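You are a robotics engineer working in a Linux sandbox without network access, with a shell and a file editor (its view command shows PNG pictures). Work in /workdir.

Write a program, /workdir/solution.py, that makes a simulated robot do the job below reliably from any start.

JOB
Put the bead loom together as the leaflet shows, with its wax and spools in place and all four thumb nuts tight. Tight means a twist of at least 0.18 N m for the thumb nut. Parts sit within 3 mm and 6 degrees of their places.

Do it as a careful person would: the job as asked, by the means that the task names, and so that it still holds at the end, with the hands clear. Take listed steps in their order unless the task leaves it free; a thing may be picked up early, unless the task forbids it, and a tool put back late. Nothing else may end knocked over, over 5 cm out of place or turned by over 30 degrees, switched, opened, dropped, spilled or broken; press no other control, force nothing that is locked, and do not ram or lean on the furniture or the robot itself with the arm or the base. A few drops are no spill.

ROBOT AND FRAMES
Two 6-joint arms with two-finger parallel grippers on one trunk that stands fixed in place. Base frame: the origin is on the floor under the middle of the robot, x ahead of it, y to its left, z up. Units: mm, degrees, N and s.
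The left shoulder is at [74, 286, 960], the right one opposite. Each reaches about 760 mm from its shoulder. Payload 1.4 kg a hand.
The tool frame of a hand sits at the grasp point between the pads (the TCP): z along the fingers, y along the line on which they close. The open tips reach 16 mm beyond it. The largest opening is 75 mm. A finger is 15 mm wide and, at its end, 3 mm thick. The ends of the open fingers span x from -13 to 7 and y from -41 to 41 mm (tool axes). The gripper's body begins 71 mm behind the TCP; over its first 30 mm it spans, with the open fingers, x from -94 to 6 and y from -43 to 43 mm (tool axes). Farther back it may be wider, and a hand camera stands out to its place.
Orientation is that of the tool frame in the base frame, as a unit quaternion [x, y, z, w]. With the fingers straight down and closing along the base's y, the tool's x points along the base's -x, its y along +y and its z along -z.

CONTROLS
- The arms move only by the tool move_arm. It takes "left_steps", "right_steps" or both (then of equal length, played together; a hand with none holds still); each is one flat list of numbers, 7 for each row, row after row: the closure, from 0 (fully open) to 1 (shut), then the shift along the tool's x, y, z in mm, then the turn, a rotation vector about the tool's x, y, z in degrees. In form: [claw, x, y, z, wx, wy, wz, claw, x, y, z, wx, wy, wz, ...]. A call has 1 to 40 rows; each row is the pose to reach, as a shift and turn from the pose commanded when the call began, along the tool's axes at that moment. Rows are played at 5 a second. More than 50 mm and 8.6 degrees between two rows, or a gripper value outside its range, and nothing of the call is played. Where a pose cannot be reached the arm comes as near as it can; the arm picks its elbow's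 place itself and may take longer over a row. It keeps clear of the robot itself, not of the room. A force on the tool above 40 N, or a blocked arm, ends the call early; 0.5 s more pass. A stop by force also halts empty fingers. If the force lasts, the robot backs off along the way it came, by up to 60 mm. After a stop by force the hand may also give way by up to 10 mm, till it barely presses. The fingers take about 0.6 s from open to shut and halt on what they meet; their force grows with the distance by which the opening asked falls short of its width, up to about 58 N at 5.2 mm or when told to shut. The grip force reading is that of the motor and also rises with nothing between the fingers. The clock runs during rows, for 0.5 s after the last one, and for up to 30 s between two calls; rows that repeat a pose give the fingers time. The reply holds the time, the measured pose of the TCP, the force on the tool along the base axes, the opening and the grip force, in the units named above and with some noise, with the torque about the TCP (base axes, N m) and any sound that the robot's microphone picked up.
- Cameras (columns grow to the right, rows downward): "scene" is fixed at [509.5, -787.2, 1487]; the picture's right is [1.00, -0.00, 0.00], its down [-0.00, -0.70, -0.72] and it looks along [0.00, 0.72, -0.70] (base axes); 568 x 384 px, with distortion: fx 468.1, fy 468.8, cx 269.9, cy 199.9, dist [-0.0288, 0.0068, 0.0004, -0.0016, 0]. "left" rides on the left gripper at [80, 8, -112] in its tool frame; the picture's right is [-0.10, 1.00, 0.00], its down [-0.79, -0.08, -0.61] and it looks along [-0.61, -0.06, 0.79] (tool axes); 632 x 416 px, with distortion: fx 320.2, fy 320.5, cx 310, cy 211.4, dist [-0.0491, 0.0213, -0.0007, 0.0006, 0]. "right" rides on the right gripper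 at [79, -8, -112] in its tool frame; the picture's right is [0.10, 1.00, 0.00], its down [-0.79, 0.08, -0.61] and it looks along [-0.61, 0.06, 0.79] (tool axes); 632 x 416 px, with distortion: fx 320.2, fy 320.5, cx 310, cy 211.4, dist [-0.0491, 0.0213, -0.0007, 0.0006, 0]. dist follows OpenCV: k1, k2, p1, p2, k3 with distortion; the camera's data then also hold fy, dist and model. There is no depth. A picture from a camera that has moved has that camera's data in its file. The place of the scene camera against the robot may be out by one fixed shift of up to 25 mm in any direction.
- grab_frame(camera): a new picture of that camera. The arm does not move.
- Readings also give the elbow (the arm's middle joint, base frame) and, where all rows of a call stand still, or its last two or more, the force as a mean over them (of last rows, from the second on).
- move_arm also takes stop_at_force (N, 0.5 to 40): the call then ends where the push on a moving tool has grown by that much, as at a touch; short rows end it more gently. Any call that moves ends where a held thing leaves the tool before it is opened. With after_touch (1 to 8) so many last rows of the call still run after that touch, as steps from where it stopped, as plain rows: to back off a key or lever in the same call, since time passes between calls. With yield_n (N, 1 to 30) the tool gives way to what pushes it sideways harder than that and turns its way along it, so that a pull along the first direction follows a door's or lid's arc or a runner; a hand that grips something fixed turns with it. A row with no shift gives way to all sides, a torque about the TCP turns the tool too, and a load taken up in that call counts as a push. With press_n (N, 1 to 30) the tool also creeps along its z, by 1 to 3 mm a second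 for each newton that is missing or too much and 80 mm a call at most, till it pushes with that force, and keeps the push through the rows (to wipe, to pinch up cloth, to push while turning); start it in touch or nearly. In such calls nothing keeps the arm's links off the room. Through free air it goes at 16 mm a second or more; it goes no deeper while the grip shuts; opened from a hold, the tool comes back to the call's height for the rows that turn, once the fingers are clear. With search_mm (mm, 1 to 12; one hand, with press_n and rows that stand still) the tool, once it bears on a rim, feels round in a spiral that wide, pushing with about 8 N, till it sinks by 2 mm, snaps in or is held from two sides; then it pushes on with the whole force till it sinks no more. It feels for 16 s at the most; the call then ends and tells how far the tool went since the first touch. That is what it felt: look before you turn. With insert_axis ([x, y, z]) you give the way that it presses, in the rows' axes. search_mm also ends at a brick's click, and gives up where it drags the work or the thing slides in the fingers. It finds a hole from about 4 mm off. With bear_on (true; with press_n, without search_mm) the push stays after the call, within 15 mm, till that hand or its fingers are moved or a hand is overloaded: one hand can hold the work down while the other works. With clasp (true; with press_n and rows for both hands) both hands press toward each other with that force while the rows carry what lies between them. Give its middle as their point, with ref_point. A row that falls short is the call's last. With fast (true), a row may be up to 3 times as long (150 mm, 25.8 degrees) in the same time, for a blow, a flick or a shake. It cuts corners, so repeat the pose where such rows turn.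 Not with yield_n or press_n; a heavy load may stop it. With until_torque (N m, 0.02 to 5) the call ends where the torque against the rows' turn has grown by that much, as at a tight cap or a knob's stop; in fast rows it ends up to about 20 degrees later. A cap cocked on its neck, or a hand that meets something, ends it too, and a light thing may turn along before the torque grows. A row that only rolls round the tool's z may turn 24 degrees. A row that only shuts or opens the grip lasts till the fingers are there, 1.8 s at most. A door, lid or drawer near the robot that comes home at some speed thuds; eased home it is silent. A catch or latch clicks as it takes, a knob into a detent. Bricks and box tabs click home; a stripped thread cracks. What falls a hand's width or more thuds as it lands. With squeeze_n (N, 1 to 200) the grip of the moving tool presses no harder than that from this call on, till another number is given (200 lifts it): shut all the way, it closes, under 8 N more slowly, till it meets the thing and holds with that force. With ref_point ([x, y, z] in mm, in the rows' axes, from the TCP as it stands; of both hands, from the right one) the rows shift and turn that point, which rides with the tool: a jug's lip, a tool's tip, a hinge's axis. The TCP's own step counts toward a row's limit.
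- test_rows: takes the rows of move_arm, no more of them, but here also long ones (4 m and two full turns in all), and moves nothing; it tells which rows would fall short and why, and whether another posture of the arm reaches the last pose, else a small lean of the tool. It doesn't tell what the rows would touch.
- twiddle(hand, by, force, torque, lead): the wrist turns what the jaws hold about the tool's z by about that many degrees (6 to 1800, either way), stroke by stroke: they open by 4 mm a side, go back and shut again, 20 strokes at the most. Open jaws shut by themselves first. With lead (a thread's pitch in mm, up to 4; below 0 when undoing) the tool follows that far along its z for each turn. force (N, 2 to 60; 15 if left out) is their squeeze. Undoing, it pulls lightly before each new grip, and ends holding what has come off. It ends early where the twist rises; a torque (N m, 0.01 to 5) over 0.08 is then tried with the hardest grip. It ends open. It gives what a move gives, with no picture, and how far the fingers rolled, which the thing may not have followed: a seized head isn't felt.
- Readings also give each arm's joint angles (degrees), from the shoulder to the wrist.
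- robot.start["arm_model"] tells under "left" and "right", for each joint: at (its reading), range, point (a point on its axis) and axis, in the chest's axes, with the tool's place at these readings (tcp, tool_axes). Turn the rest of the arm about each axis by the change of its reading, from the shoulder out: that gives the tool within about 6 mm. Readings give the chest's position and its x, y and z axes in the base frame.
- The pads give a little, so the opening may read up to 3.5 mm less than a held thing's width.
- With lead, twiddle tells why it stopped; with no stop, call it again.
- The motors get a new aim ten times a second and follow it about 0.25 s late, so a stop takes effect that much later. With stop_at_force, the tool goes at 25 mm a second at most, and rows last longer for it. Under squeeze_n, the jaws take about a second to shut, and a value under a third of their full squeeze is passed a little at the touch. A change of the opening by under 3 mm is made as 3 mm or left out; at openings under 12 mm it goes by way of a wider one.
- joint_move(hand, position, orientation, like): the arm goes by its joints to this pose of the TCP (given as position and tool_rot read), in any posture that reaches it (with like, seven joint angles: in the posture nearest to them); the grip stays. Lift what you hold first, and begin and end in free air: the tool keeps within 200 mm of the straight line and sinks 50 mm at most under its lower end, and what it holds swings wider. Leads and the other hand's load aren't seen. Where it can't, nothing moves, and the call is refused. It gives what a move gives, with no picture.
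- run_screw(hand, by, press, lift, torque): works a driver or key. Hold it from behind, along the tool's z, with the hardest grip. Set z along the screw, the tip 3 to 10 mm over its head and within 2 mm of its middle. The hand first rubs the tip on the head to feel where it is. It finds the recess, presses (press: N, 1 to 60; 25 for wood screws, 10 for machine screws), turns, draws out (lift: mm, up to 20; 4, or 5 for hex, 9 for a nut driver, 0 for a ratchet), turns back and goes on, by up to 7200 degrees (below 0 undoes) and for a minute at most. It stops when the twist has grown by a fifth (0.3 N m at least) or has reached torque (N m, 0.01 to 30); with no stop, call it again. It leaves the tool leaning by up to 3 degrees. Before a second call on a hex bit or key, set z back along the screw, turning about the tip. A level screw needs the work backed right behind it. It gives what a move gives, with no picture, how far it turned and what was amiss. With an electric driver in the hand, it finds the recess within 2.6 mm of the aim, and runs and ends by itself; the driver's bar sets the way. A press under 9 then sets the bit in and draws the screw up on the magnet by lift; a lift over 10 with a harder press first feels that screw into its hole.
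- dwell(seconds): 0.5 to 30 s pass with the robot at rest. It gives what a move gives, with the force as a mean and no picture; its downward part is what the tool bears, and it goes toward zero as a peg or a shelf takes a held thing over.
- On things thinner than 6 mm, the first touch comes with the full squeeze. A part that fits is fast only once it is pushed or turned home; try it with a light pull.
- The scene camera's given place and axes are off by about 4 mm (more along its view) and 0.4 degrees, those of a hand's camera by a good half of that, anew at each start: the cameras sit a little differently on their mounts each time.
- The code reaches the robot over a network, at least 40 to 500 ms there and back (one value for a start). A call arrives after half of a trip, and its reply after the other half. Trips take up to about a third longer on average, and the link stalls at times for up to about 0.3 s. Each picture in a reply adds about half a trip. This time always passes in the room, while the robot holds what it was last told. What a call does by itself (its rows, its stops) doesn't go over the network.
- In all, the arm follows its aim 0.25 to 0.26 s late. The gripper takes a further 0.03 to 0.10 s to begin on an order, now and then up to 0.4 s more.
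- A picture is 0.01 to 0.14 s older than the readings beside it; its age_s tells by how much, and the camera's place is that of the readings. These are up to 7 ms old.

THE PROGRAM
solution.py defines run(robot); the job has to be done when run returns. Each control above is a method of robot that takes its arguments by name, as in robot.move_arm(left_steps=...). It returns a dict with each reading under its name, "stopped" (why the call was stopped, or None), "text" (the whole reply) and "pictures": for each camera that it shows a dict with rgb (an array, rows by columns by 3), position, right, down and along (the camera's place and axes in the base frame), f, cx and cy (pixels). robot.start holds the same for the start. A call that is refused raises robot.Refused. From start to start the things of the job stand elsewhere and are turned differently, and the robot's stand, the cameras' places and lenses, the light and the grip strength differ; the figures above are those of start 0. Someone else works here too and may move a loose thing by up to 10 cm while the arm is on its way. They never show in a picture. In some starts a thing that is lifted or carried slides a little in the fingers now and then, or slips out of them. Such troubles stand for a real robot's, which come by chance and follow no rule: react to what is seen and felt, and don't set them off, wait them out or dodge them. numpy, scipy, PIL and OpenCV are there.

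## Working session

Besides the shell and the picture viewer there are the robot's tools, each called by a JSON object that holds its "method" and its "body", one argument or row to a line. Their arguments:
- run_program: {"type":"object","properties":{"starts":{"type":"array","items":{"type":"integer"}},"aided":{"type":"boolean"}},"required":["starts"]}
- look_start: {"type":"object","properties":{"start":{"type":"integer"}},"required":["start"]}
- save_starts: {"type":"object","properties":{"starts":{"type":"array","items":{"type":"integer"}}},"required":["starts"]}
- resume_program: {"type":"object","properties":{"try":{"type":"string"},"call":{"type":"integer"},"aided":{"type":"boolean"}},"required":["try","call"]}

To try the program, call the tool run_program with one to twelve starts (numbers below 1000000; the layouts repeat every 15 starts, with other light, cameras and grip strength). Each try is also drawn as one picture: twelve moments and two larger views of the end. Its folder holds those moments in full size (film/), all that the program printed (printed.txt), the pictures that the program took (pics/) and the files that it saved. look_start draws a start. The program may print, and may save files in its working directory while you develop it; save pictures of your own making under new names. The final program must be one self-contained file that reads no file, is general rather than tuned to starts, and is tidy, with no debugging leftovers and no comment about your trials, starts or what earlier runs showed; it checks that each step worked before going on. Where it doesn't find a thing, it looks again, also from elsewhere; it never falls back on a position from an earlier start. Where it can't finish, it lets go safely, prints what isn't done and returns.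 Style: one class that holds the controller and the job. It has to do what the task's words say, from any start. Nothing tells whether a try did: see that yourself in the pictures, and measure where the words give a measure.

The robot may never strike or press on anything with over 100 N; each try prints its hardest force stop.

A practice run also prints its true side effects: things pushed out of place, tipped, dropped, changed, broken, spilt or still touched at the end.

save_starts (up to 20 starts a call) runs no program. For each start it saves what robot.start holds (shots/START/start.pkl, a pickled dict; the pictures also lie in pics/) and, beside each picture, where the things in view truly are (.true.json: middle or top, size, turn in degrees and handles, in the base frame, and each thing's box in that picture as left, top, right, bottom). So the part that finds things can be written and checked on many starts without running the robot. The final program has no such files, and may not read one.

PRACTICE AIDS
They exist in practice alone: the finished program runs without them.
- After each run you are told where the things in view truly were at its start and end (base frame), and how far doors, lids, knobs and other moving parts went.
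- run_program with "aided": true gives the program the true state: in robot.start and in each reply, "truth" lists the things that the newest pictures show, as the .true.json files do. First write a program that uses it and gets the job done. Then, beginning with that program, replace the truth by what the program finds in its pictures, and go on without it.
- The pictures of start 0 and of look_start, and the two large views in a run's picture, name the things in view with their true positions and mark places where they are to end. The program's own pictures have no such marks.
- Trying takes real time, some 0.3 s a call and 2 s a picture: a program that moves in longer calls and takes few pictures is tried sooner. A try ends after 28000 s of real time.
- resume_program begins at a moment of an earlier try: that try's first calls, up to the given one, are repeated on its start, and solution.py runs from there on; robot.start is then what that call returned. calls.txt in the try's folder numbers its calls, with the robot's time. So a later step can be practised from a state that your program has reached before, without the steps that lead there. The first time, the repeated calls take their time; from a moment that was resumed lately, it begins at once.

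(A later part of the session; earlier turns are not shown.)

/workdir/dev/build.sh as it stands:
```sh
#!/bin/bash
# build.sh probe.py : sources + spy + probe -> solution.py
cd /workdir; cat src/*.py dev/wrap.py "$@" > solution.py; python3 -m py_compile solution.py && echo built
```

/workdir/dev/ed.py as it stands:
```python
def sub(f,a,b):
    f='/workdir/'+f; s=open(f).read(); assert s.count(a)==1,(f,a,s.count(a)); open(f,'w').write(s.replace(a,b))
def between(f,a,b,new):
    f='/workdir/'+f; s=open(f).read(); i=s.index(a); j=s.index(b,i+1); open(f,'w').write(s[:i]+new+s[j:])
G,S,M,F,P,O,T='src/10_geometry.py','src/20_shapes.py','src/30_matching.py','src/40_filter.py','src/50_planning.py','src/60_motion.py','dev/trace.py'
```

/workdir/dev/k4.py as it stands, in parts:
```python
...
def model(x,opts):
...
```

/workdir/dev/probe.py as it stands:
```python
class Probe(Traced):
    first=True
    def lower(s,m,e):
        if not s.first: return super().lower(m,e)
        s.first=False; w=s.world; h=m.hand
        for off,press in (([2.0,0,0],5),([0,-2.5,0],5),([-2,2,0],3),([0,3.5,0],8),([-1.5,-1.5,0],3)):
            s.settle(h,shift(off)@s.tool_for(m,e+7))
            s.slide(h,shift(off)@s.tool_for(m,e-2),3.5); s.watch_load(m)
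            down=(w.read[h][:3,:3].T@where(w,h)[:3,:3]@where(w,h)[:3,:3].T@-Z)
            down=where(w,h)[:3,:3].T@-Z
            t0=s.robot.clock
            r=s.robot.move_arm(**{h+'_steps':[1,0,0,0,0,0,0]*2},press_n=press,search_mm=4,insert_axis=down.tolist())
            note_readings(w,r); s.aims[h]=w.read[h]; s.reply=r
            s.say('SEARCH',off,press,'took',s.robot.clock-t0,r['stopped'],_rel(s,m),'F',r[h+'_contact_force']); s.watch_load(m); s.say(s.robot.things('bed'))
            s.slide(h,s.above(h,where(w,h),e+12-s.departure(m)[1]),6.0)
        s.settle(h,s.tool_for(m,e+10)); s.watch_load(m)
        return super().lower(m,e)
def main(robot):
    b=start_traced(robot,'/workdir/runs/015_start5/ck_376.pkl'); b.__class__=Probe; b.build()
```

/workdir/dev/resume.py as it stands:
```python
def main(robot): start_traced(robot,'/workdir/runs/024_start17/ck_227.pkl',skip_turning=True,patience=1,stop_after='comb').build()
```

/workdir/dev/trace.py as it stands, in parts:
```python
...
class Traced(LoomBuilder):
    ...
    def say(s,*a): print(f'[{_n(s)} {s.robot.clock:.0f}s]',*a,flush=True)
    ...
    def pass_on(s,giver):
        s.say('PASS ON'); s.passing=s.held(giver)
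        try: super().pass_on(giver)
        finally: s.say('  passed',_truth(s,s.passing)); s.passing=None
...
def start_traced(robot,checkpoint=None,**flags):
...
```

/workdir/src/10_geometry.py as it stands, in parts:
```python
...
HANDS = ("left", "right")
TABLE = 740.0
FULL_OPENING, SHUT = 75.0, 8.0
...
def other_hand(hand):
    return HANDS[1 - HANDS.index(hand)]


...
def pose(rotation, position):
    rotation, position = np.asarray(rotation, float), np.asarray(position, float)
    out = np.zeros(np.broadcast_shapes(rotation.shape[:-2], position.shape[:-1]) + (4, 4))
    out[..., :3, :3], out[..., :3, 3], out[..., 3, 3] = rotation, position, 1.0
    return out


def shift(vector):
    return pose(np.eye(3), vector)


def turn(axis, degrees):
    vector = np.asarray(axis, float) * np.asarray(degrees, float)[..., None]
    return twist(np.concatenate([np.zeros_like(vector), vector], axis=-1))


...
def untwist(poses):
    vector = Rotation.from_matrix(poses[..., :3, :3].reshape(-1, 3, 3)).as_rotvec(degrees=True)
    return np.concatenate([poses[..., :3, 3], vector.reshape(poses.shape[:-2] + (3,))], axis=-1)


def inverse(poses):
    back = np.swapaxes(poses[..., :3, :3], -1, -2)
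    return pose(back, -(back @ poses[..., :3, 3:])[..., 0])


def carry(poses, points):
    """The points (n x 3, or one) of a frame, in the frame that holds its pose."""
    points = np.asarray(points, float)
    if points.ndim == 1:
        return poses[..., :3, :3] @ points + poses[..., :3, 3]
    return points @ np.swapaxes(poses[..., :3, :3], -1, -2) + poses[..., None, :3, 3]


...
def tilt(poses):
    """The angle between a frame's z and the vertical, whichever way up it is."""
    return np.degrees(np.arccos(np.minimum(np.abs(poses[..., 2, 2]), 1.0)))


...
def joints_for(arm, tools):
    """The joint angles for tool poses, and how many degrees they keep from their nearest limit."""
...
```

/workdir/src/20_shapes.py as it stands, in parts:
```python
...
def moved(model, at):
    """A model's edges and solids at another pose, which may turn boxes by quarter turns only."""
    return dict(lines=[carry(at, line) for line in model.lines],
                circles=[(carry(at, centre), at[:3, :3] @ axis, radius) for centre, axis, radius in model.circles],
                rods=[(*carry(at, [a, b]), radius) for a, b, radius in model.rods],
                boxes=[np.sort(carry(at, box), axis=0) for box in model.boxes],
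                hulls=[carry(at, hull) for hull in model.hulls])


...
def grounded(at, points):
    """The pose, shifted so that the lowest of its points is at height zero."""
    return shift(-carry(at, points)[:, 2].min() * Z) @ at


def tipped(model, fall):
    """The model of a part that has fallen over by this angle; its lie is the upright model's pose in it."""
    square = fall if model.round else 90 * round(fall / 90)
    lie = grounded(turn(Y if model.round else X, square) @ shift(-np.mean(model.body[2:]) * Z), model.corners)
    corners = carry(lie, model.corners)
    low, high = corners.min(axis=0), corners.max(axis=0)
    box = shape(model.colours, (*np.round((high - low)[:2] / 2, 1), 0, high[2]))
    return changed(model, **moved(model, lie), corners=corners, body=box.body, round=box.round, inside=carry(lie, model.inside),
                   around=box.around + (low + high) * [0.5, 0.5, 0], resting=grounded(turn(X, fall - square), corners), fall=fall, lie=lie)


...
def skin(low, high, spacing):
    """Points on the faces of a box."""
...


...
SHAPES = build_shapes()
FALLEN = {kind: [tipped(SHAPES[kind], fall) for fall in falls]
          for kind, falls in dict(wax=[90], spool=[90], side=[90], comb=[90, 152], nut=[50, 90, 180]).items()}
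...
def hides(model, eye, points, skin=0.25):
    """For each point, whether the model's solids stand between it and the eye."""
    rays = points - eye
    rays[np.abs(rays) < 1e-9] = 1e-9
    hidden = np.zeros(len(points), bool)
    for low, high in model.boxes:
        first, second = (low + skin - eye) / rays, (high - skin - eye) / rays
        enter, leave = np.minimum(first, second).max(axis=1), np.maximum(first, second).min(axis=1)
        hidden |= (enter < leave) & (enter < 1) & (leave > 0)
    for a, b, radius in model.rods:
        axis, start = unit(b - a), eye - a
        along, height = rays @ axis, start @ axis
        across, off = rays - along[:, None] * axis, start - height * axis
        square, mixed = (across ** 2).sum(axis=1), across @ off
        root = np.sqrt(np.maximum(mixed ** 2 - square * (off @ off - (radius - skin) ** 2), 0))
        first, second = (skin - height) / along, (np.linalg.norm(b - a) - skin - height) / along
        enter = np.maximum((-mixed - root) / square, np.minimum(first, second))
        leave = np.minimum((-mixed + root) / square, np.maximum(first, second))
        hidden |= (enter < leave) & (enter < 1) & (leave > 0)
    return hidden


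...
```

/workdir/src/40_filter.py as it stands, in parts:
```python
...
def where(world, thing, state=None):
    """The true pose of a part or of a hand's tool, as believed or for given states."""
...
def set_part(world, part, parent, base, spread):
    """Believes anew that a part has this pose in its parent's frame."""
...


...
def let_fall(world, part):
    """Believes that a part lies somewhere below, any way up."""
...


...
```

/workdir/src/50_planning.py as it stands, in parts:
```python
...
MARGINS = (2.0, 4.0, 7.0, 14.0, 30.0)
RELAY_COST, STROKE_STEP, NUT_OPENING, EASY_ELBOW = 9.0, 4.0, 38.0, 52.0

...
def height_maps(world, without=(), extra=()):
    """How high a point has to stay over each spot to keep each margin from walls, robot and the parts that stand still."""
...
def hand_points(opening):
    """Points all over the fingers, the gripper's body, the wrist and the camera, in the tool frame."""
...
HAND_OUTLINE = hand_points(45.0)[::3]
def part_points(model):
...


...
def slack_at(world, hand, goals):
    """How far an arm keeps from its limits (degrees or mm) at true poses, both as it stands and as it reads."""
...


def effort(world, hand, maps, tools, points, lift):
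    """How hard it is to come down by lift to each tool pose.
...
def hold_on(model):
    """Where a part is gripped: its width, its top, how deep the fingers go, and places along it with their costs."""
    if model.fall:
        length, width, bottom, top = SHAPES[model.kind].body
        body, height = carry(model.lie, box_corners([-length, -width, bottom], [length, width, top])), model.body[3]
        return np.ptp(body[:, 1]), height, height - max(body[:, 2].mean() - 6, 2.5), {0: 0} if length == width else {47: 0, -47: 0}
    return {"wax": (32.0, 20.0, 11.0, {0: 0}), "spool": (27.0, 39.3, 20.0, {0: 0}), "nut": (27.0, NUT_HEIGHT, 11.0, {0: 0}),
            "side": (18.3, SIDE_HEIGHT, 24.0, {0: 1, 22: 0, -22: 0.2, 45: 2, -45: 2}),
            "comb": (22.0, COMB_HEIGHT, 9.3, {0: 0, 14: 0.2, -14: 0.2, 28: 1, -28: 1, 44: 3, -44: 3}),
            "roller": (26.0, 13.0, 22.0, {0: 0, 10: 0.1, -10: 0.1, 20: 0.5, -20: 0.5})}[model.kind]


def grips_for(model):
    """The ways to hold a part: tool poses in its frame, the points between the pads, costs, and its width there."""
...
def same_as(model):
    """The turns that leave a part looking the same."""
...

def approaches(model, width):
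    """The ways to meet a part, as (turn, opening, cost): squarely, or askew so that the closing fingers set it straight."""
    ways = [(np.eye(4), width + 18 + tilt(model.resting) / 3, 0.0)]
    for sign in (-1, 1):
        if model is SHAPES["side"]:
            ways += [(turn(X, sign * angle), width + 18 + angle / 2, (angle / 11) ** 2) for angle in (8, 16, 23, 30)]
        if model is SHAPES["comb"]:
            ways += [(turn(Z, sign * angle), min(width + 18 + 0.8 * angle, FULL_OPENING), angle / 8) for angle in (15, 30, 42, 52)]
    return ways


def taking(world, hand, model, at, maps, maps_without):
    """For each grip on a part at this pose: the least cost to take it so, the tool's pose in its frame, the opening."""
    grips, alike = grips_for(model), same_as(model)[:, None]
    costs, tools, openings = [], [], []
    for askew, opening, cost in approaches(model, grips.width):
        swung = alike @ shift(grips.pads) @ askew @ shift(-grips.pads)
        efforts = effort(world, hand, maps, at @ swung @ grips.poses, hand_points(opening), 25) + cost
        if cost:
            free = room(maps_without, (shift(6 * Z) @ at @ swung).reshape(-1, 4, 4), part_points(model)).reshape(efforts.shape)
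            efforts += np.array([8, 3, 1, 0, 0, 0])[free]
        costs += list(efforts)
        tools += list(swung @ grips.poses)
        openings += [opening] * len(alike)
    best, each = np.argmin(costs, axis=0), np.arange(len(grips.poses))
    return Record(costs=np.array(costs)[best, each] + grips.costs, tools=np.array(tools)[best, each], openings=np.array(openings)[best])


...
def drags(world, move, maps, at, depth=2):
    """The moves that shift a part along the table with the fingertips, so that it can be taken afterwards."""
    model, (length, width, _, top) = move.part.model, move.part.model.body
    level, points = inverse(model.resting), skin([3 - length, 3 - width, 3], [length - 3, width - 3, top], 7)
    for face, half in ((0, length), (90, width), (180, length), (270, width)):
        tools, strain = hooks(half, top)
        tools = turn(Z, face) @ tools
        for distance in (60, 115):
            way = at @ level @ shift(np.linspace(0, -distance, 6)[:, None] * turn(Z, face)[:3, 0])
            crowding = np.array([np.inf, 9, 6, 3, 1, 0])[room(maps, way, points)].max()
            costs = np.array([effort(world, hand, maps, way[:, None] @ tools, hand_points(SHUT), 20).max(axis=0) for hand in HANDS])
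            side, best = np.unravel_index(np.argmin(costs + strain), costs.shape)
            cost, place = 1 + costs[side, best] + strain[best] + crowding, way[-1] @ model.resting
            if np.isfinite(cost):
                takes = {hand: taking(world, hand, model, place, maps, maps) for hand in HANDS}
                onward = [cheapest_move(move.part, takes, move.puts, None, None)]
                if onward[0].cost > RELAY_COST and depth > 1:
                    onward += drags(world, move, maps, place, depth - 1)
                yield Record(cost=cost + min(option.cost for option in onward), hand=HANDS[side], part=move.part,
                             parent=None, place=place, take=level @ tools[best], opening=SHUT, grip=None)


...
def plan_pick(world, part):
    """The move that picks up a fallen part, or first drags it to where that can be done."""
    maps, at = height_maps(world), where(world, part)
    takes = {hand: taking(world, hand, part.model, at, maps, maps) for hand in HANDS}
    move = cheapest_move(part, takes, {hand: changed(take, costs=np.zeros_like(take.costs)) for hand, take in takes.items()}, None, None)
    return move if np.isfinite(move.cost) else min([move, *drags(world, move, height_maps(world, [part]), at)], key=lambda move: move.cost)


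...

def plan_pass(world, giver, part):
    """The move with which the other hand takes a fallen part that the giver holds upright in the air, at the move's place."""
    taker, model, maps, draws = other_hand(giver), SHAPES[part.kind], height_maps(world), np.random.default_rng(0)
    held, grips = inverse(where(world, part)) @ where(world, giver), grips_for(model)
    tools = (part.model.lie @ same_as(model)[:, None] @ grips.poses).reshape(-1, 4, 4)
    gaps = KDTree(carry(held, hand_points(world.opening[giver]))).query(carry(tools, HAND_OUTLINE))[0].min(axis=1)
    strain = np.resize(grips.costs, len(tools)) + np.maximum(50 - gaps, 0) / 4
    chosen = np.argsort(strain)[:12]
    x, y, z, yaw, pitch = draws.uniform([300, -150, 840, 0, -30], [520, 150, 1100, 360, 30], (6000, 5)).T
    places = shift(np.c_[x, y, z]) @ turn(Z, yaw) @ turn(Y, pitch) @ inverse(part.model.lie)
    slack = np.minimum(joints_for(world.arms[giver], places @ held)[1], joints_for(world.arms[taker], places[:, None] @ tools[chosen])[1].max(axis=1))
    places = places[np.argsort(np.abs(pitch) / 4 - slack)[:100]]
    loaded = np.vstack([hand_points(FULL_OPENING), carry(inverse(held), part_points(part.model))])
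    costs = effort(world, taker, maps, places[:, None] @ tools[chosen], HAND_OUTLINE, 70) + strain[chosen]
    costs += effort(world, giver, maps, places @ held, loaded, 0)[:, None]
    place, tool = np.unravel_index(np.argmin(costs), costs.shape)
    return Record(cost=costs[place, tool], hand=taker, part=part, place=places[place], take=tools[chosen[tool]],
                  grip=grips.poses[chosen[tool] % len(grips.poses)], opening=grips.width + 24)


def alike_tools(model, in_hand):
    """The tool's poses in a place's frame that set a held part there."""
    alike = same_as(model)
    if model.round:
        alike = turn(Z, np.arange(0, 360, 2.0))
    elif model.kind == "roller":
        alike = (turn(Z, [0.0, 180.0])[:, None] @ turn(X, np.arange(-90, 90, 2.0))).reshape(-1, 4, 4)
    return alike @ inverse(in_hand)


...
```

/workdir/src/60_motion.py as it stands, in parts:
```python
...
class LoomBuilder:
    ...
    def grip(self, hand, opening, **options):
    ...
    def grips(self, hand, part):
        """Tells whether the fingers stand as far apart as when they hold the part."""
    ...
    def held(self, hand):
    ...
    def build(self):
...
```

View /workdir/v/a.png

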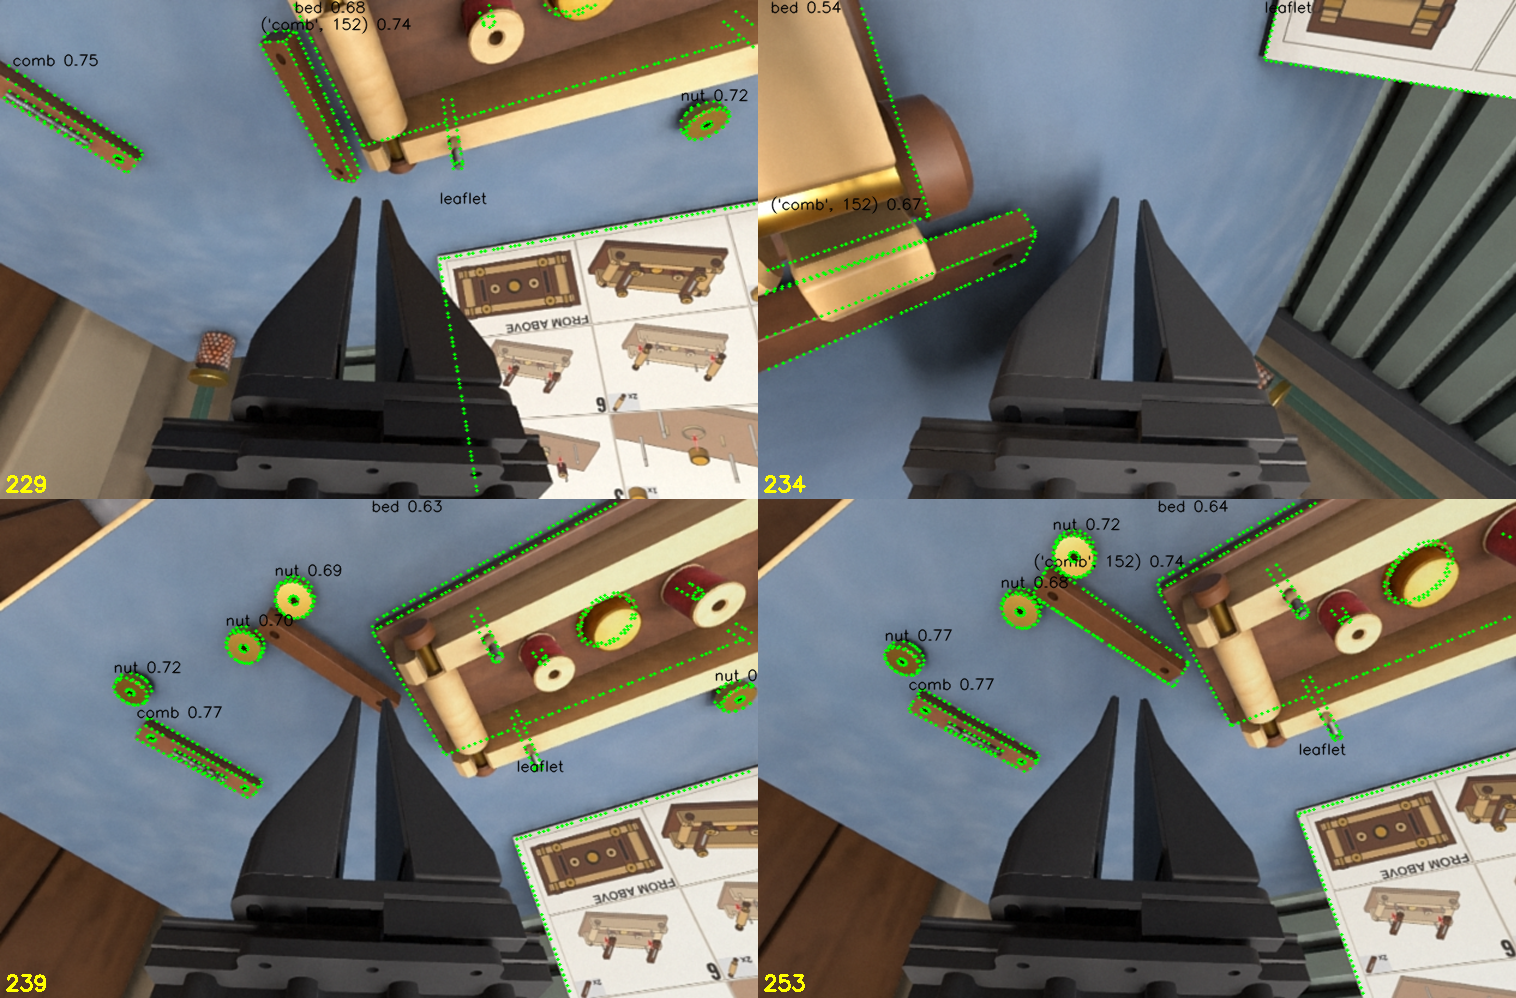

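```bash
cd /workdir/dev && cat > /tmp/e.py <<'EOF'
from ed import *
sub(P,'''        return np.ptp(body[:, 1]), height, height - max(body[:, 2].mean() - 6, 2.5), {0: 0} if length == width else {47: 0, -47: 0}
''','''        places = {0: 0} if length == width else {47: 0, -47: 0, 30: 4, -30: 4, 10: 8, -10: 8}
        return np.ptp(body[:, 1]), height, height - max(body[:, 2].mean() - 6, 2.5), places
''')
sub(P,"np.resize(grips.costs, len(tools)) + np.maximum(50 - gaps, 0) / 4","np.resize(grips.costs, len(tools)) + np.where(gaps > 22, np.maximum(50 - gaps, 0) / 4, np.inf)")
sub(T,"        s.say('PASS ON'); s.passing=s.held(giver)\n","        s.passing=s.held(giver); m=plan_pass(s.world,giver,s.passing); s.say('PASS ON cost %.1f'%m.cost,untwist(m.place@s.passing.model.lie).round(),'grip',m.grip[:3,3].round(),'lean %.0f'%tilt(m.grip))\n")
EOF
PYTHONPATH=. python3 /tmp/e.py; cd ..; ls runs/037_start17; echo "def main(robot): start_traced(robot,'/workdir/runs/037_start17/ck_253.pkl',skip_turning=True,patience=2,stop_after='comb').build()" > dev/resume.py; dev/build.sh dev/trace.py dev/resume.py
```

```text
calls.txt
ck_227.pkl
ck_229.pkl
ck_251.pkl
ck_253.pkl
film
film.png
log.pkl
pics
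printed.txt
solution.py
trace.txt
built
```

{"method": "resume_program", "body": {
  "try": "037_start17",
  "call": 253,
  "aided": true
}}

```text
start 17: the program ran to its end; ended at 431 s after 5 calls; force stops 0; side effects: none; picture: runs/038_start17/film.png
truly, at the start (base frame, mm): loom bed middle [453.0, -17.0, 784.0], turned -41.0 degrees; thread wax middle [652.0, -390.0, 750.0], turned 45.0 degrees; warp spool middle [653.0, -100.0, 760.0], turned -63.0 degrees; loom side middle [560.0, 146.0, 763.0], turned 139.0 degrees; warp roller middle [266.0, 207.0, 763.0], turned -39.0 degrees; comb bar middle [706.0, -283.0, 749.0], turned -24.0 degrees; warp spool middle [571.0, -333.0, 760.0], turned 131.0 degrees; loom side middle [620.0, 7.0, 763.0], turned -44.0 degrees; warp roller middle [313.0, 170.0, 763.0], turned -39.0 degrees; comb bar middle [675.0, -223.0, 749.0], turned -45.0 degrees; thumb nut middle [515.0, -228.0, 748.0], turned 165.0 degrees; thumb nut middle [563.0, -256.0, 748.0], turned -68.0 degrees; thumb nut middle [471.0, 145.0, 748.0], turned 71.0 degrees; thumb nut middle [634.0, -342.0, 748.0], turned 143.0 degrees; roller rest middle [289.0, 189.0, 753.0], turned -39.0 degrees; leaflet middle [629.0, 297.0, 873.0], turned -43.0 degrees
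truly, at the end (base frame, mm): loom bed middle [453.0, -17.0, 784.0], turned -41.0 degrees; thread wax middle [453.0, -16.0, 768.0], turned 90.0 degrees; warp spool middle [489.0, -49.0, 778.0], turned -60.0 degrees; loom side middle [420.0, -55.0, 781.0], turned 138.0 degrees; warp roller middle [365.0, 60.0, 789.0], turned -42.0 degrees; comb bar middle [706.0, -283.0, 749.0], turned -24.0 degrees; warp spool middle [416.0, 16.0, 778.0], turned 174.0 degrees; loom side middle [487.0, 20.0, 781.0], turned -42.0 degrees; warp roller middle [541.0, -96.0, 789.0], turned -42.0 degrees; comb bar middle [558.0, -188.0, 748.0], turned 161.0 degrees; thumb nut middle [515.0, -228.0, 748.0], turned 165.0 degrees; thumb nut middle [563.0, -257.0, 748.0], turned -66.0 degrees; thumb nut middle [471.0, 145.0, 748.0], turned 71.0 degrees; thumb nut middle [634.0, -342.0, 748.0], turned 143.0 degrees; sealed bead pot middle [389.0, 615.0, 779.0], turned -45.0 degrees; sealed bead pot middle [460.0, 559.0, 779.0], turned -45.0 degrees
Setback: a comb can't be reached.
Setback: a comb can't be reached.
Setback: a comb can't be reached.
Giving up: a comb can't be reached.
Not done: 2 x comb not in place; 4 x nut not in place; 4 x nut not tight.
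real time 13 cpu 7
```

```bash
cd /workdir; cut -c1-240 runs/038_start17/trace.txt | grep -v "CHECK\|SEARCH"| head -60
```

```text
RESUMED 253
Setback: a comb can't be reached.
[255 422s]   searched [(0, [707.0, -285.0, 740.0], -114, np.float64(0.76)), (152, [563.0, -191.0, 744.0], 71, np.float64(0.74))] [([706.0, -283.0, 749.0], -24.0, 0), ([558.0, -188.0, 748.0], 161.0, 157)]
Setback: a comb can't be reached.
[257 425s]   searched [(0, [707.0, -285.0, 740.0], -114, np.float64(0.76)), (152, [563.0, -191.0, 745.0], 71, np.float64(0.74))] [([706.0, -283.0, 749.0], -24.0, 0), ([558.0, -188.0, 748.0], 161.0, 157)]
Setback: a comb can't be reached.
Giving up: a comb can't be reached.
Not done: 2 x comb not in place; 4 x nut not in place; 4 x nut not tight.
```

```bash
cd /workdir/dev && cat > /tmp/e.py <<'EOF'
from ed import *
between(P,'    ways = [(np.eye(4), width + 18','def taking(','''    ways, slope = [(np.eye(4), width + 18, 0.0)], tilt(model.resting)
    if model is SHAPES["side"]:
        ways += [(turn(X, angle), width + 18 + abs(angle) / 2, (angle / 11) ** 2) for angle in (8, 16, 23, 30, -8, -16, -23, -30)]
    if model.kind == "comb":
        level = pose(model.resting[:3, :3].T, np.zeros(3))
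        ways += [(level @ turn(Z, angle), min(width + 18 + 0.8 * abs(angle), FULL_OPENING), (abs(angle) + slope) / 8)
                 for angle in (15, 30, 42, 52, -15, -30, -42, -52)]
    return ways


''')
sub(P,'''    maps, at = height_maps(world), where(world, part)
    takes = {hand: taking(world, hand, part.model, at, maps, maps) for hand in HANDS}''','''    maps, without, at = height_maps(world), height_maps(world, [part]), where(world, part)
    takes = {hand: taking(world, hand, part.model, at, maps, without) for hand in HANDS}''')
sub(P,"min([move, *drags(world, move, height_maps(world, [part]), at)], key","min([move, *drags(world, move, without, at)], key")
EOF
PYTHONPATH=. python3 /tmp/e.py; cat > /tmp/a.py <<'EOF'
from lib import *
w=pickle.load(open('/workdir/runs/037_start17/ck_253.pkl','rb'))['world']
p=[p for p in w.parts if p.model.fall][0]; p.model=FALLEN['comb'][1]
print(hold_on(p.model),p.model.body, untwist(p.model.resting), untwist(where(w,p)))
maps,wo=height_maps(w),height_maps(w,[p]); g=grips_for(p.model); at=where(w,p)
for askew,op,c in approaches(p.model,g.width):
    tools=at@shift(g.pads)@askew@shift(-g.pads)@g.poses
    low=carry(tools,hand_points(op))[...,2].min(1)-TABLE
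    print(untwist(askew)[3:],op,'low',low.min().round(1),low.max().round(1),[( (slack_at(w,h,tools)>2).sum(), np.isfinite(effort(w,h,maps,tools,hand_points(op),25)).sum()) for h in HANDS])
m=plan_pick(w,p); print(m.cost,m.grip is None)
EOF
PYTHONPATH=.:$PYTHONPATH python3 /tmp/a.py
```

```text
(np.float64(22.0), np.float64(17.3), np.float64(11.65), {47: 0, -47: 0, 30: 4, -30: 4, 10: 8, -10: 8}) (np.float64(62.0), np.float64(11.0), 0, np.float64(17.3)) [  0.     0.     0.34 -28.     0.     0.  ] [ 562.91 -190.85  744.39  -24.63  -16.87   69.69]
[0. 0. 0.] 40.0 low -4.2 -0.9 [(np.int64(2), np.int64(0)), (np.int64(88), np.int64(0))]
[27.84 -3.67 14.7 ] 52.0 low 6.5 9.1 [(np.int64(0), np.int64(0)), (np.int64(98), np.int64(28))]
[27.35 -7.33 29.4 ] 64.0 low 6.4 9.0 [(np.int64(0), np.int64(0)), (np.int64(101), np.int64(13))]
[ 26.73 -10.26  41.15] 73.6 low 6.3 8.9 [(np.int64(1), np.int64(0)), (np.int64(88), np.int64(10))]
[ 26.04 -12.7   50.93] 75.0 low 6.2 8.8 [(np.int64(2), np.int64(0)), (np.int64(87), np.int64(0))]
[ 27.84   3.67 -14.7 ] 52.0 low 6.5 9.1 [(np.int64(0), np.int64(0)), (np.int64(48), np.int64(22))]
[ 27.35   7.33 -29.4 ] 64.0 low 6.4 9.0 [(np.int64(0), np.int64(0)), (np.int64(47), np.int64(8))]
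[ 26.73  10.26 -41.15] 73.6 low 6.3 8.9 [(np.int64(0), np.int64(0)), (np.int64(47), np.int64(0))]
[ 26.04  12.7  -50.93] 75.0 low 6.2 8.8 [(np.int64(0), np.int64(0)), (np.int64(47), np.int64(0))]
21.934463274200112 False
```

```bash
cd /workdir/dev && cat > /tmp/e.py <<'EOF'
from ed import *
between(P,'    ways, slope = [(np.eye(4)','def taking(','''    ways = [(np.eye(4), width + 18, 0.0)]
    for sign in (-1, 1):
        if model is SHAPES["side"]:
            ways += [(turn(X, sign * angle), width + 18 + angle / 2, (angle / 11) ** 2) for angle in (8, 16, 23, 30)]
        if model.kind == "comb":
            ways += [(turn(Z, sign * angle), min(width + 18 + 0.8 * angle, FULL_OPENING), angle / 8) for angle in (15, 30, 42, 52)]
    return ways


''')
sub(P,'''    level, points = inverse(model.resting), skin([3 - length, 3 - width, 3], [length - 3, width - 3, top], 7)''','''    points = skin([3 - length, 3 - width, 3], [length - 3, width - 3, top], 7)''')
sub(P,"way = at @ level @ shift(","way = at @ shift(")
sub(P,"cost, place = 1 + costs[side, best] + strain[best] + crowding, way[-1] @ model.resting","cost, place = 1 + costs[side, best] + strain[best] + crowding, way[-1]")
sub(P,"take=level @ tools[best]","take=tools[best]")
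sub(S,'''    square = fall if model.round else 90 * round(fall / 90)
    lie = grounded(turn(Y if model.round else X, square) @''','''    lie = grounded(turn(Y if model.round else X, fall) @''')
sub(S,"resting=grounded(turn(X, fall - square), corners), fall=fall","fall=fall")
sub(S,'''    rays = points - eye
''','''    if model.fall:
        return hides(SHAPES[model.kind], carry(inverse(model.lie), eye), carry(inverse(model.lie), points))
    rays = points - eye
''')
sub(S,'''at another pose, which may turn boxes by quarter turns only."""''','''at another pose; its boxes come out right for quarter turns only."""''')
EOF
PYTHONPATH=. python3 /tmp/e.py; cd ..; cat > dev/resume.py <<'EOF'
def main(robot):
    b=start_traced(robot,'/workdir/runs/037_start17/ck_253.pkl',skip_turning=True,patience=2,stop_after='comb')
    for p in b.world.parts:
        if p.model.fall: let_fall(b.world,p)
    b.build()
EOF
dev/build.sh dev/trace.py dev/resume.py
```

```text
built
```

{"method": "resume_program", "body": {
  "try": "037_start17",
  "call": 253,
  "aided": true
}}

```text
start 17: the program ran to its end; ended at 532 s after 68 calls; force stops 0; side effects: none; picture: runs/039_start17/film.png
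truly, at the start (base frame, mm): loom bed middle [453.0, -17.0, 784.0], turned -41.0 degrees; thread wax middle [652.0, -390.0, 750.0], turned 45.0 degrees; warp spool middle [653.0, -100.0, 760.0], turned -63.0 degrees; loom side middle [560.0, 146.0, 763.0], turned 139.0 degrees; warp roller middle [266.0, 207.0, 763.0], turned -39.0 degrees; comb bar middle [706.0, -283.0, 749.0], turned -24.0 degrees; warp spool middle [571.0, -333.0, 760.0], turned 131.0 degrees; loom side middle [620.0, 7.0, 763.0], turned -44.0 degrees; warp roller middle [313.0, 170.0, 763.0], turned -39.0 degrees; comb bar middle [675.0, -223.0, 749.0], turned -45.0 degrees; thumb nut middle [515.0, -228.0, 748.0], turned 165.0 degrees; thumb nut middle [563.0, -256.0, 748.0], turned -68.0 degrees; thumb nut middle [471.0, 145.0, 748.0], turned 71.0 degrees; thumb nut middle [634.0, -342.0, 748.0], turned 143.0 degrees; roller rest middle [289.0, 189.0, 753.0], turned -39.0 degrees; leaflet middle [629.0, 297.0, 873.0], turned -43.0 degrees
truly, at the end (base frame, mm): loom bed middle [453.0, -17.0, 784.0], turned -41.0 degrees; thread wax middle [453.0, -16.0, 768.0], turned 90.0 degrees; warp spool middle [489.0, -49.0, 778.0], turned -60.0 degrees; loom side middle [420.0, -55.0, 781.0], turned 138.0 degrees; warp roller middle [365.0, 60.0, 789.0], turned -42.0 degrees; comb bar middle [706.0, -283.0, 749.0], turned -24.0 degrees; warp spool middle [416.0, 16.0, 778.0], turned 174.0 degrees; loom side middle [487.0, 20.0, 781.0], turned -42.0 degrees; warp roller middle [541.0, -96.0, 789.0], turned -42.0 degrees; comb bar middle [377.0, -125.0, 748.0], turned 33.0 degrees; thumb nut middle [515.0, -228.0, 748.0], turned 165.0 degrees; thumb nut middle [563.0, -257.0, 748.0], turned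 -66.0 degrees; thumb nut middle [471.0, 145.0, 748.0], turned 71.0 degrees; thumb nut middle [634.0, -342.0, 748.0], turned 143.0 degrees; sealed bead pot middle [389.0, 615.0, 779.0], turned -45.0 degrees; sealed bead pot middle [460.0, 559.0, 779.0], turned -45.0 degrees
Setback: the comb can't be passed on.
Setback: the comb can't be passed on.
Setback: the comb can't be passed on.
Giving up: the comb can't be passed on.
Not done: 2 x comb not in place; 4 x nut not in place; 4 x nut not tight.
real time 102 cpu 20
```

```bash
cd /workdir; cut -c1-240 runs/039_start17/trace.txt | grep -v "CHECK\|SEARCH"| head -70
```

```text
RESUMED 253
[255 420s]   searched [(0, [707.0, -285.0, 740.0], -114, np.float64(0.76)), (152, [560.0, -190.0, 740.0], 71, np.float64(0.72))] [([706.0, -283.0, 749.0], -24.0, 0), ([558.0, -188.0, 748.0], 161.0, 157)]
[255 420s] TAKE comb152 right cost 7.1 lean 44 grip [22.  0. 20.] askew [0. 0.] at [ 560. -190.  740.] -> SPOT  true ([558.0, -188.0, 748.0], 161.0, 157)
[261 432s]   reached in 2 bed59 com47 nut77 err [ 0.8 -0.3  0.8] elbow 84
[264 436s]     load 0.30/257* 0.30/253 0.20/114 UNSEEN in hand [ 0.1  0.  -0.8  0.  -0.1  0. ] rel  bed 0.58 ([557.0, -188.0, 790.0], 160.0, 151)
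[264 436s]   taken, width 23.8 ([557.0, -188.0, 790.0], 160.0, 151)
[264 436s] PASS ON cost inf [516.  69. 841.   2.  -1.  95.] grip [-53.   0.  19.] lean 32
[264 436s]   passed ([557.0, -188.0, 790.0], 160.0, 151)
Setback: the comb can't be passed on.
[266 443s]       settled in 2 F [-11.4, -0.5, -2.0]
[266 443s] SET ASIDE right
[268 449s]     load 0.30/256* 0.29/255 0.11/175 UNSEEN in hand  rel [ 0.4  0.1 32. ] a0.6 bed 0.58 ([387.0, -166.0, 780.0], 42.0, 151)
[270 453s]     load 0.28/255* 0.28/254 0.29/251 UNSEEN in hand  rel [-0.7  1.5 12.1] a0.4 bed 0.60 ([387.0, -164.0, 760.0], 42.0, 151)
[271 455s]       down shake 0.0 [0.5 0.3 6.5] a0.2 F [-1.5, -1.5, 0.2] ([387.0, -165.0, 754.0], 42.0, 151)
[272 456s]       down shake 0.0 [0.2 0.7 1.5] a0.2 F [0.4, 0.8, 1.4] ([387.0, -165.0, 749.0], 42.0, 151)
[273 457s]       down shake 0.0 [ 0.7  0.5 -0.3] a0.2 F [-0.1, 2.1, 4.5] ([388.0, -165.0, 748.0], 42.0, 151)
[276 460s]   released bed58 com74 nut63 nut59 ([387.0, -165.0, 748.0], 42.0, 152) bed [([453.0, -17.0, 784.0], -41.0, 0)]
[278 464s]   searched [(0, [707.0, -285.0, 740.0], -114, np.float64(0.8)), (152, [386.0, -167.0, 740.0], 132, np.float64(0.8))] [([706.0, -283.0, 749.0], -24.0, 0), ([387.0, -165.0, 748.0], 42.0, 152)]
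[278 464s] TAKE comb152 right cost 0.5 lean 0 grip [50. -0. 21.] askew [-0.  0.] at [ 386. -167.  740.] -> SPOT  true ([387.0, -165.0, 748.0], 42.0, 152)
[284 474s]   reached in 2 bed66 com75 err [1.7 0.3 1.1] elbow 116
[287 478s]     load 0.78/104* 0.78/103 0.79/103  in hand [ 0.3 -0.1 -0.8 -0.3 -0.4  0.1] rel  bed 0.63 ([387.0, -165.0, 796.0], 42.0, 152)
[287 478s]   taken, width 23.8 ([387.0, -165.0, 796.0], 42.0, 152)
[287 478s] PASS ON cost inf [504. 107. 873. -21.  18. 100.] grip [-51.   0.  20.] lean 20
[287 478s]   passed ([387.0, -165.0, 796.0], 42.0, 152)
Setback: the comb can't be passed on.
[288 482s] SET ASIDE right
        align 0.47 -> 0.62 [ 0.2  1.5  0.5 -0.1  0.3 -0.3] 562
[290 484s]     load 0.77/104* 0.77/104 0.77/104  in hand  rel [ 0.9  0.4 31.4] a0.4 bed 0.55 ([332.0, -120.0, 780.0], 35.0, 152)
        align 0.47 -> 0.59 [-1.9 -0.3 -0.4 -0.1  0.2  0.2] 424
[292 488s]     load 0.75/105* 0.74/104 0.74/104  in hand  rel [-0.3  0.  11.9] a0.2 bed 0.56 ([332.0, -119.0, 760.0], 36.0, 152)
[293 489s]       down shake 0.0 [ 0.  -1.6  6.8] a0.5 F [-0.3, -0.1, 0.3] ([334.0, -119.0, 756.0], 36.0, 152)
[294 490s]       down shake 0.0 [0.6 0.1 1.9] a0.3 F [-0.2, -0.9, 1.2] ([332.0, -120.0, 751.0], 36.0, 152)
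[295 491s]       down shake 0.0 [-0.2 -0.6 -0.9] a0.5 F [-0.4, 0.1, 0.6] ([333.0, -119.0, 748.0], 36.0, 152)
        align 0.52 -> 0.62 [ 1.2  0.2  0.4 -0.1  0.1 -0.3] 587
[298 494s]   released bed54 ([333.0, -119.0, 748.0], 35.0, 152) bed [([453.0, -17.0, 784.0], -41.0, 0)]
[300 498s]   searched [(0, [707.0, -285.0, 740.0], -114, np.float64(0.82)), (152, [331.0, -121.0, 740.0], 126, np.float64(0.77))] [([706.0, -283.0, 749.0], -24.0, 0), ([333.0, -119.0, 748.0], 35.0, 152)]
[300 498s] TAKE comb152 right cost 0.5 lean 0 grip [-44.  -0.  21.] askew [-0.  0.] at [ 331. -121.  740.] -> SPOT  true ([333.0, -119.0, 748.0], 35.0, 152)
        align 0.50 -> 0.67 [-0.7  0.7  0.6 -0.5 -0.1  0.3] 423
[306 509s]   reached in 2 bed65 com82 com79 err [ 1.1 -0.2  1.2] elbow 120
[309 512s]     load 0.81/201* 0.81/198 0.81/197  in hand [ 0.7  0.1 -0.6  0.1 -0.1 -0.1] rel  bed 0.64 ([333.0, -120.0, 795.0], 35.0, 152)
[309 512s]   taken, width 23.8 ([333.0, -120.0, 795.0], 35.0, 152)
[309 512s] PASS ON cost inf [ 519.   72. 1064.   -1.    0.  146.] grip [25.  0. 19.] lean 0
[309 512s]   passed ([333.0, -120.0, 795.0], 35.0, 152)
Setback: the comb can't be passed on.
Giving up: the comb can't be passed on.
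[310 517s] SET ASIDE right
[312 519s]     load 0.81/201* 0.81/201 0.81/199  in hand  rel [ 1.5  1.1 30.6] a0.3 bed 0.61 ([375.0, -124.0, 778.0], 34.0, 152)
[314 522s]     load 0.80/201* 0.80/197 0.80/199  in hand  rel [-1.7  0.1 13.1] a0.4 bed 0.56 ([378.0, -126.0, 760.0], 33.0, 152)
[315 524s]       down shake 0.0 [0.2 1.3 6.8] a0.3 F [-2.1, -1.1, -0.5] ([377.0, -126.0, 754.0], 33.0, 153)
[316 525s]       down shake 0.0 [ 0.3 -0.1  1.8] a0.3 F [-1.6, -0.7, 0.7] ([377.0, -125.0, 749.0], 33.0, 152)
[317 526s]       down shake 0.0 [ 0.4 -0.3  0.4] a0.4 F [-0.4, -1.3, 1.4] ([378.0, -125.0, 748.0], 33.0, 152)
[320 529s]   released bed60 com81 ([377.0, -125.0, 748.0], 33.0, 152) bed [([453.0, -17.0, 784.0], -41.0, 0)]
Not done: 2 x comb not in place; 4 x nut not in place; 4 x nut not tight.
```

```bash
cd /workdir/dev && cat > /tmp/e.py <<'EOF'
from ed import *
between(P,'def plan_pass(','def alike_tools','''def plan_pass(world, giver, part):
    """The move with which the other hand takes a fallen part by its top, while the giver holds it in the air at the move's place."""
    taker, model, maps, draws = other_hand(giver), SHAPES[part.kind], height_maps(world), np.random.default_rng(0)
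    held, grips = inverse(where(world, part)) @ where(world, giver), grips_for(model)
    tools = (part.model.lie @ same_as(model)[:, None] @ grips.poses).reshape(-1, 4, 4)
    gaps = KDTree(carry(held, hand_points(world.opening[giver]))).query(carry(tools, HAND_OUTLINE))[0].min(axis=1)
    strain = np.resize(grips.costs, len(tools)) + np.where(gaps > 22, np.maximum(50 - gaps, 0) / 4, np.inf)
    chosen = np.argsort(strain)[:16]
    places = pose(Rotation.random(12000, random_state=0).as_matrix(), draws.uniform([300, -150, 880], [520, 150, 1100], (12000, 3)))
    slack = np.minimum(joints_for(world.arms[giver], places @ held)[1], joints_for(world.arms[taker], places[:, None] @ tools[chosen])[1].max(axis=1))
    places = places[np.argsort(-slack)[:150]]
    takes = places[:, None] @ tools[chosen]
    loaded = np.vstack([hand_points(FULL_OPENING), carry(inverse(held), part_points(part.model))])
    costs = sum(effort(world, taker, maps, takes @ shift(-back * Z), HAND_OUTLINE, 0)
                + effort(world, giver, maps, places @ held @ shift(-back / 2 * Z), loaded, 0)[:, None] for back in (0, RUN_UP))
    costs += strain[chosen] + 1 + takes[..., 2, 2]
    place, tool = np.unravel_index(np.argmin(costs), costs.shape)
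    return Record(cost=costs[place, tool], hand=taker, part=part, place=places[place], take=tools[chosen[tool]],
                  grip=grips.poses[chosen[tool] % len(grips.poses)], opening=grips.width + 24)


''')
sub(P,"RELAY_COST, STROKE_STEP, NUT_OPENING, EASY_ELBOW = 9.0, 4.0, 38.0, 52.0","RELAY_COST, STROKE_STEP, NUT_OPENING, EASY_ELBOW, RUN_UP = 9.0, 4.0, 38.0, 52.0, 110.0")
EOF
PYTHONPATH=. python3 /tmp/e.py; cat > /tmp/a.py <<'EOF'
from lib import *
w=pickle.load(open('/workdir/runs/037_start17/ck_253.pkl','rb'))['world']
print(w.arms['left'].limits.T)
p=[p for p in w.parts if p.model.fall][0]
for kind,m in (('comb',FALLEN['comb'][1]),('comb',FALLEN['comb'][0]),('side',FALLEN['side'][0])):
  p.kind=kind; p.model=m; g=grips_for(m)
  for hand in HANDS[:1]:
    for i in [i for i in range(len(g.poses)) if abs(g.pads[i,0])==47 and round(float(tilt(g.poses[i]))) in (0,38)]+[i for i in range(len(g.poses)) if g.pads[i,0] in(10,30) and round(float(tilt(g.poses[i])))==0]:
        set_part(w,p,hand,inverse(g.poses[i]),np.zeros(6)); w.opening[hand]=g.width; t=time.time()
        r=plan_pass(w,hand,p); T=r.place@r.take; G=r.place@g.poses[i]
        print(kind,m.fall,hand,'off',g.pads[i,0],'lean %.0f'%tilt(g.poses[i]),'flip',g.poses[i][1,1]<0,'cost %.1f'%r.cost,r.place[:3,3].round(),'taker z',T[:3,2].round(1),'o %.0f l %.0f'%(r.grip[0,3],tilt(r.grip)),joints_for(w.arms[r.hand],T)[0].round(),'giver z',G[:3,2].round(1),joints_for(w.arms[hand],G)[0].round(),'%.1fs'%(time.time()-t))
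EOF
PYTHONPATH=.:$PYTHONPATH python3 /tmp/a.py | sed 's/  */ /g; s/\. / /g'
```

```text
[[-148 -88 2 -88 2 -118.]
 [ 173 118 175 88 178 118.]]
comb 152 left off 47.0 lean 0 flip False cost 3.1 [ 420 -132 1027.] taker z [ 0.3 0.8 -0.5] o -34 l 14 [ 4 -1 115 27 39 33.] giver z [-0.1 -1 0.1] [ 29 52 79 -49 25 94.] 0.5s
comb 152 left off -47.0 lean 0 flip False cost 5.9 [ 386 61 1051.] taker z [ 0 1 -0.3] o 45 l 20 [31 15 87 18 36 -5.] giver z [ 0.3 -0.9 -0.2] [ 14 -9 141 -23 34 1.] 0.4s
comb 152 left off 47.0 lean 38 flip False cost 4.7 [ 505 83 1017.] taker z [ 0.3 0.9 -0.4] o -37 l 32 [28 28 93 -4 53 83.] giver z [ 0.6 -0.7 -0.4] [ 6 22 105 -8 51 77.] 0.7s
comb 152 left off -47.0 lean 38 flip False cost 2.7 [496 -16 992.] taker z [ 0.3 0.9 -0.3] o 23 l 8 [14 33 94 -7 38 66.] giver z [ 0.4 -0.9 -0.2] [ 18 20 124 -40 45 76.] 0.5s
comb 152 left off 47.0 lean 0 flip True cost 5.2 [ 420 -132 1027.] taker z [ 0.4 0.8 -0.5] o -51 l 20 [ 5 -9 125 17 43 40.] giver z [-0.1 -1 0.1] [ 33 38 105 -60 29 -88.] 0.6s
comb 152 left off -47.0 lean 0 flip True cost 3.1 [ 333 -25 1059.] taker z [ 0.2 0.8 -0.6] o 21 l 20 [ 22 2 106 33 49 63.] giver z [-0 -1 0.1] [ 34 -13 152 -56 32 -63.] 0.4s
comb 152 left off 47.0 lean 38 flip True cost 4.2 [ 493 16 1016.] taker z [0.6 0.8 0 ] o -33 l 8 [ 28 22 127 -59 62 -19.] giver z [-0 -0.9 -0.4] [ 10 33 78 46 24 102.] 0.3s
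comb 152 left off -47.0 lean 38 flip True cost 5.3 [372 100 915.] taker z [ 0.7 0.7 -0.2] o 29 l 20 [ 60 19 132 -49 107 -13.] giver z [-0 -0.8 -0.6] [ 4 31 114 30 36 73.] 0.4s
comb 152 left off 30.0 lean 0 flip False cost 5.1 [ 420 -132 1027.] taker z [ 0.4 0.8 -0.5] o -51 l 20 [ 5 -9 125 17 43 40.] giver z [-0.1 -1 0.1] [ 29 48 85 -52 25 93.] 0.5s
comb 152 left off 10.0 lean 0 flip False cost 8.9 [ 420 -132 1027.] taker z [ 0.5 0.7 -0.4] o -52 l 26 [ 7 -14 131 9 48 45.] giver z [-0.1 -1 0.1] [ 30 45 92 -54 26 93.] 0.5s
comb 152 left off 30.0 lean 0 flip True cost 7.9 [ 357 -93 1065.] taker z [ 0.4 0.8 -0.5] o -53 l 32 [ 13 -22 124 28 47 60.] giver z [ 0 -1 -0.1] [ 36 9 127 -40 38 -79.] 0.5s
comb 152 left off 10.0 lean 0 flip True cost 11.4 [ 357 -93 1065.] taker z [ 0.4 0.8 -0.5] o -53 l 32 [ 13 -22 124 28 47 60.] giver z [ 0 -1 -0.1] [ 38 6 130 -40 40 -79.] 0.5s
comb 90 left off 47.0 lean 0 flip False cost 2.6 [363 6 956.] taker z [ 0.3 0.6 -0.8] o -36 l 26 [ 38 5 108 32 74 27.] giver z [ 0.4 -0.8 -0.5] [ 19 9 127 -8 49 62.] 0.6s
comb 90 left off -47.0 lean 0 flip False cost 8.9 [376 -17 901.] taker z [ 0.5 0.5 -0.7] o 27 l 10 [ 31 8 120 10 80 56.] giver z [-0.2 -0.8 -0.6] [ 26 27 101 37 40 -12.] 0.6s
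comb 90 left off 47.0 lean 38 flip False cost 8.4 [398 -50 929.] taker z [ 0.5 0.2 -0.8] o -37 l 32 [ 39 5 111 31 99 56.] giver z [ 0.4 -0.8 -0.4] [ 28 27 118 -30 57 66.] 0.7s
comb 90 left off -47.0 lean 38 flip False cost 2.0 [374 -52 894.] taker z [ 0.3 0.4 -0.9] o 25 l 0 [ 23 12 116 23 76 70.] giver z [-0 -0.9 -0.4] [ 26 22 119 -3 35 28.] 0.7s
comb 90 left off 47.0 lean 0 flip True cost 9.7 [ 359 -103 893.] taker z [ 0.2 0.4 -0.9] o -53 l 38 [ 25 1 118 40 74 7.] giver z [ 0.4 -0.9 -0.3] [ 46 28 138 -57 72 -77.] 0.7s
comb 90 left off -47.0 lean 0 flip True cost 2.8 [338 103 979.] taker z [-0.2 0.8 -0.6] o 23 l 8 [42 32 71 42 45 -4.] giver z [ 0.8 -0.2 -0.5] [ 70 -13 147 3 133 -91.] 0.5s
comb 90 left off 47.0 lean 38 flip True cost 3.1 [338 37 947.] taker z [-0.3 0.7 -0.7] o 23 l 8 [ 27 28 102 47 41 98.] giver z [ 0.8 -0 -0.5] [ 71 -1 129 23 142 -84.] 0.5s
comb 90 left off -47.0 lean 38 flip True cost 9.7 [339 6 929.] taker z [ 0.7 -0.1 -0.8] o -37 l 32 [ 68 18 103 45 129 -103.] giver z [-0.3 -0.7 -0.7] [ 21 29 110 47 41 105.] 0.5s
comb 90 left off 30.0 lean 0 flip False cost 4.5 [363 6 956.] taker z [ 0.3 0.6 -0.8] o -52 l 26 [ 39 2 111 31 74 27.] giver z [ 0.4 -0.8 -0.5] [ 21 6 130 -10 51 63.] 0.7s
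comb 90 left off 10.0 lean 0 flip False cost 8.5 [400 -84 887.] taker z [ 0.2 0.5 -0.9] o -53 l 32 [ 24 8 115 32 72 28.] giver z [ 0.1 -0.9 -0.5] [ 29 38 106 -10 41 72.] 0.7s
comb 90 left off 30.0 lean 0 flip True cost 12.1 [320 -40 886.] taker z [ 0 0.7 -0.7] o -53 l 32 [ 27 4 125 29 53 11.] giver z [ 0.4 -0.7 -0.6] [ 51 5 143 -20 83 -83.] 0.5s
comb 90 left off 10.0 lean 0 flip True cost inf [417 130 922.] taker z [ 1 0.1 -0.1] o 1 l 20 [ 66 40 110 -52 151 46.] giver z [ 0 -0.8 -0.6] [ 1 25 105 48 39 79.] 0.6s
side 90 left off 47.0 lean 0 flip False cost 2.4 [400 -84 887.] taker z [ 0.3 0.4 -0.8] o -29 l 38 [ 24 8 117 24 74 29.] giver z [ 0.1 -0.9 -0.5] [26 44 96 -5 39 69.] 0.7s
side 90 left off -47.0 lean 0 flip False cost 9.4 [376 -17 901.] taker z [ 0.3 0.6 -0.8] o 45 l 20 [ 25 14 110 22 69 50.] giver z [-0.2 -0.8 -0.6] [ 27 28 102 36 40 -11.] 0.7s
side 90 left off 47.0 lean 38 flip False cost 8.8 [ 304 -101 999.] taker z [ 0.5 0.4 -0.7] o 41 l 8 [ 64 -26 135 30 106 -87.] giver z [ 0.1 -0.9 -0.3] [ 42 14 107 -6 54 32.] 0.6s
side 90 left off -47.0 lean 38 flip False cost 3.0 [374 -52 894.] taker z [ 0.3 0.4 -0.9] o 42 l 0 [ 21 13 115 24 75 68.] giver z [-0 -0.9 -0.4] [ 26 22 120 -3 35 28.] 0.6s
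side 90 left off 47.0 lean 0 flip True cost 10.3 [ 457 -145 958.] taker z [ 0.5 0.4 -0.7] o -53 l 55 [ 13 -1 112 31 72 3.] giver z [ 0.4 -0.9 -0.3] [ 40 33 108 -33 63 -83.] 0.4s
side 90 left off -47.0 lean 0 flip True cost 3.4 [329 -72 947.] taker z [ 0.9 0.1 -0.5] o -29 l 38 [ 69 -8 145 0 140 -89.] giver z [-0.3 -0.7 -0.7] [ 29 29 99 44 44 104.] 0.4s
side 90 left off 47.0 lean 38 flip True cost 2.9 [ 516 -108 1003.] taker z [ 0.4 0.5 -0.8] o -29 l 38 [ 18 17 83 44 70 -33.] giver z [ 0.3 -1 0 ] [ 29 38 111 -62 46 -93.] 0.5s
side 90 left off -47.0 lean 38 flip True cost 9.7 [304 -81 952.] taker z [ 0 0.8 -0.6] o 41 l 8 [ 27 -2 113 38 49 -24.] giver z [ 0.4 -0.7 -0.6] [ 73 9 131 -11 103 -101.] 0.5s
side 90 left off 30.0 lean 0 flip False cost 3.8 [363 6 956.] taker z [ 0.4 0.6 -0.7] o -52 l 32 [ 40 -2 118 24 78 29.] giver z [ 0.4 -0.8 -0.5] [ 21 7 130 -10 51 63.] 0.7s
side 90 left off 10.0 lean 0 flip False cost 7.4 [350 49 903.] taker z [ 0.5 0.7 -0.5] o 45 l 20 [ 62 7 149 -39 94 -101.] giver z [-0.1 -0.5 -0.9] [25 24 94 50 61 19.] 0.5s
side 90 left off 30.0 lean 0 flip True cost 11.7 [450 -72 943.] taker z [ 0.5 0.4 -0.8] o -53 l 50 [ 28 4 109 29 84 11.] giver z [ 0.4 -0.9 -0.2] [ 34 27 127 -49 58 -85.] 0.4s
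side 90 left off 10.0 lean 0 flip True cost inf [417 130 922.] taker z [ 1 0.1 -0.1] o -0 l 20 [ 66 40 110 -52 151 46.] giver z [ 0 -0.8 -0.6] [ 1 25 105 47 39 79.] 0.4s
```

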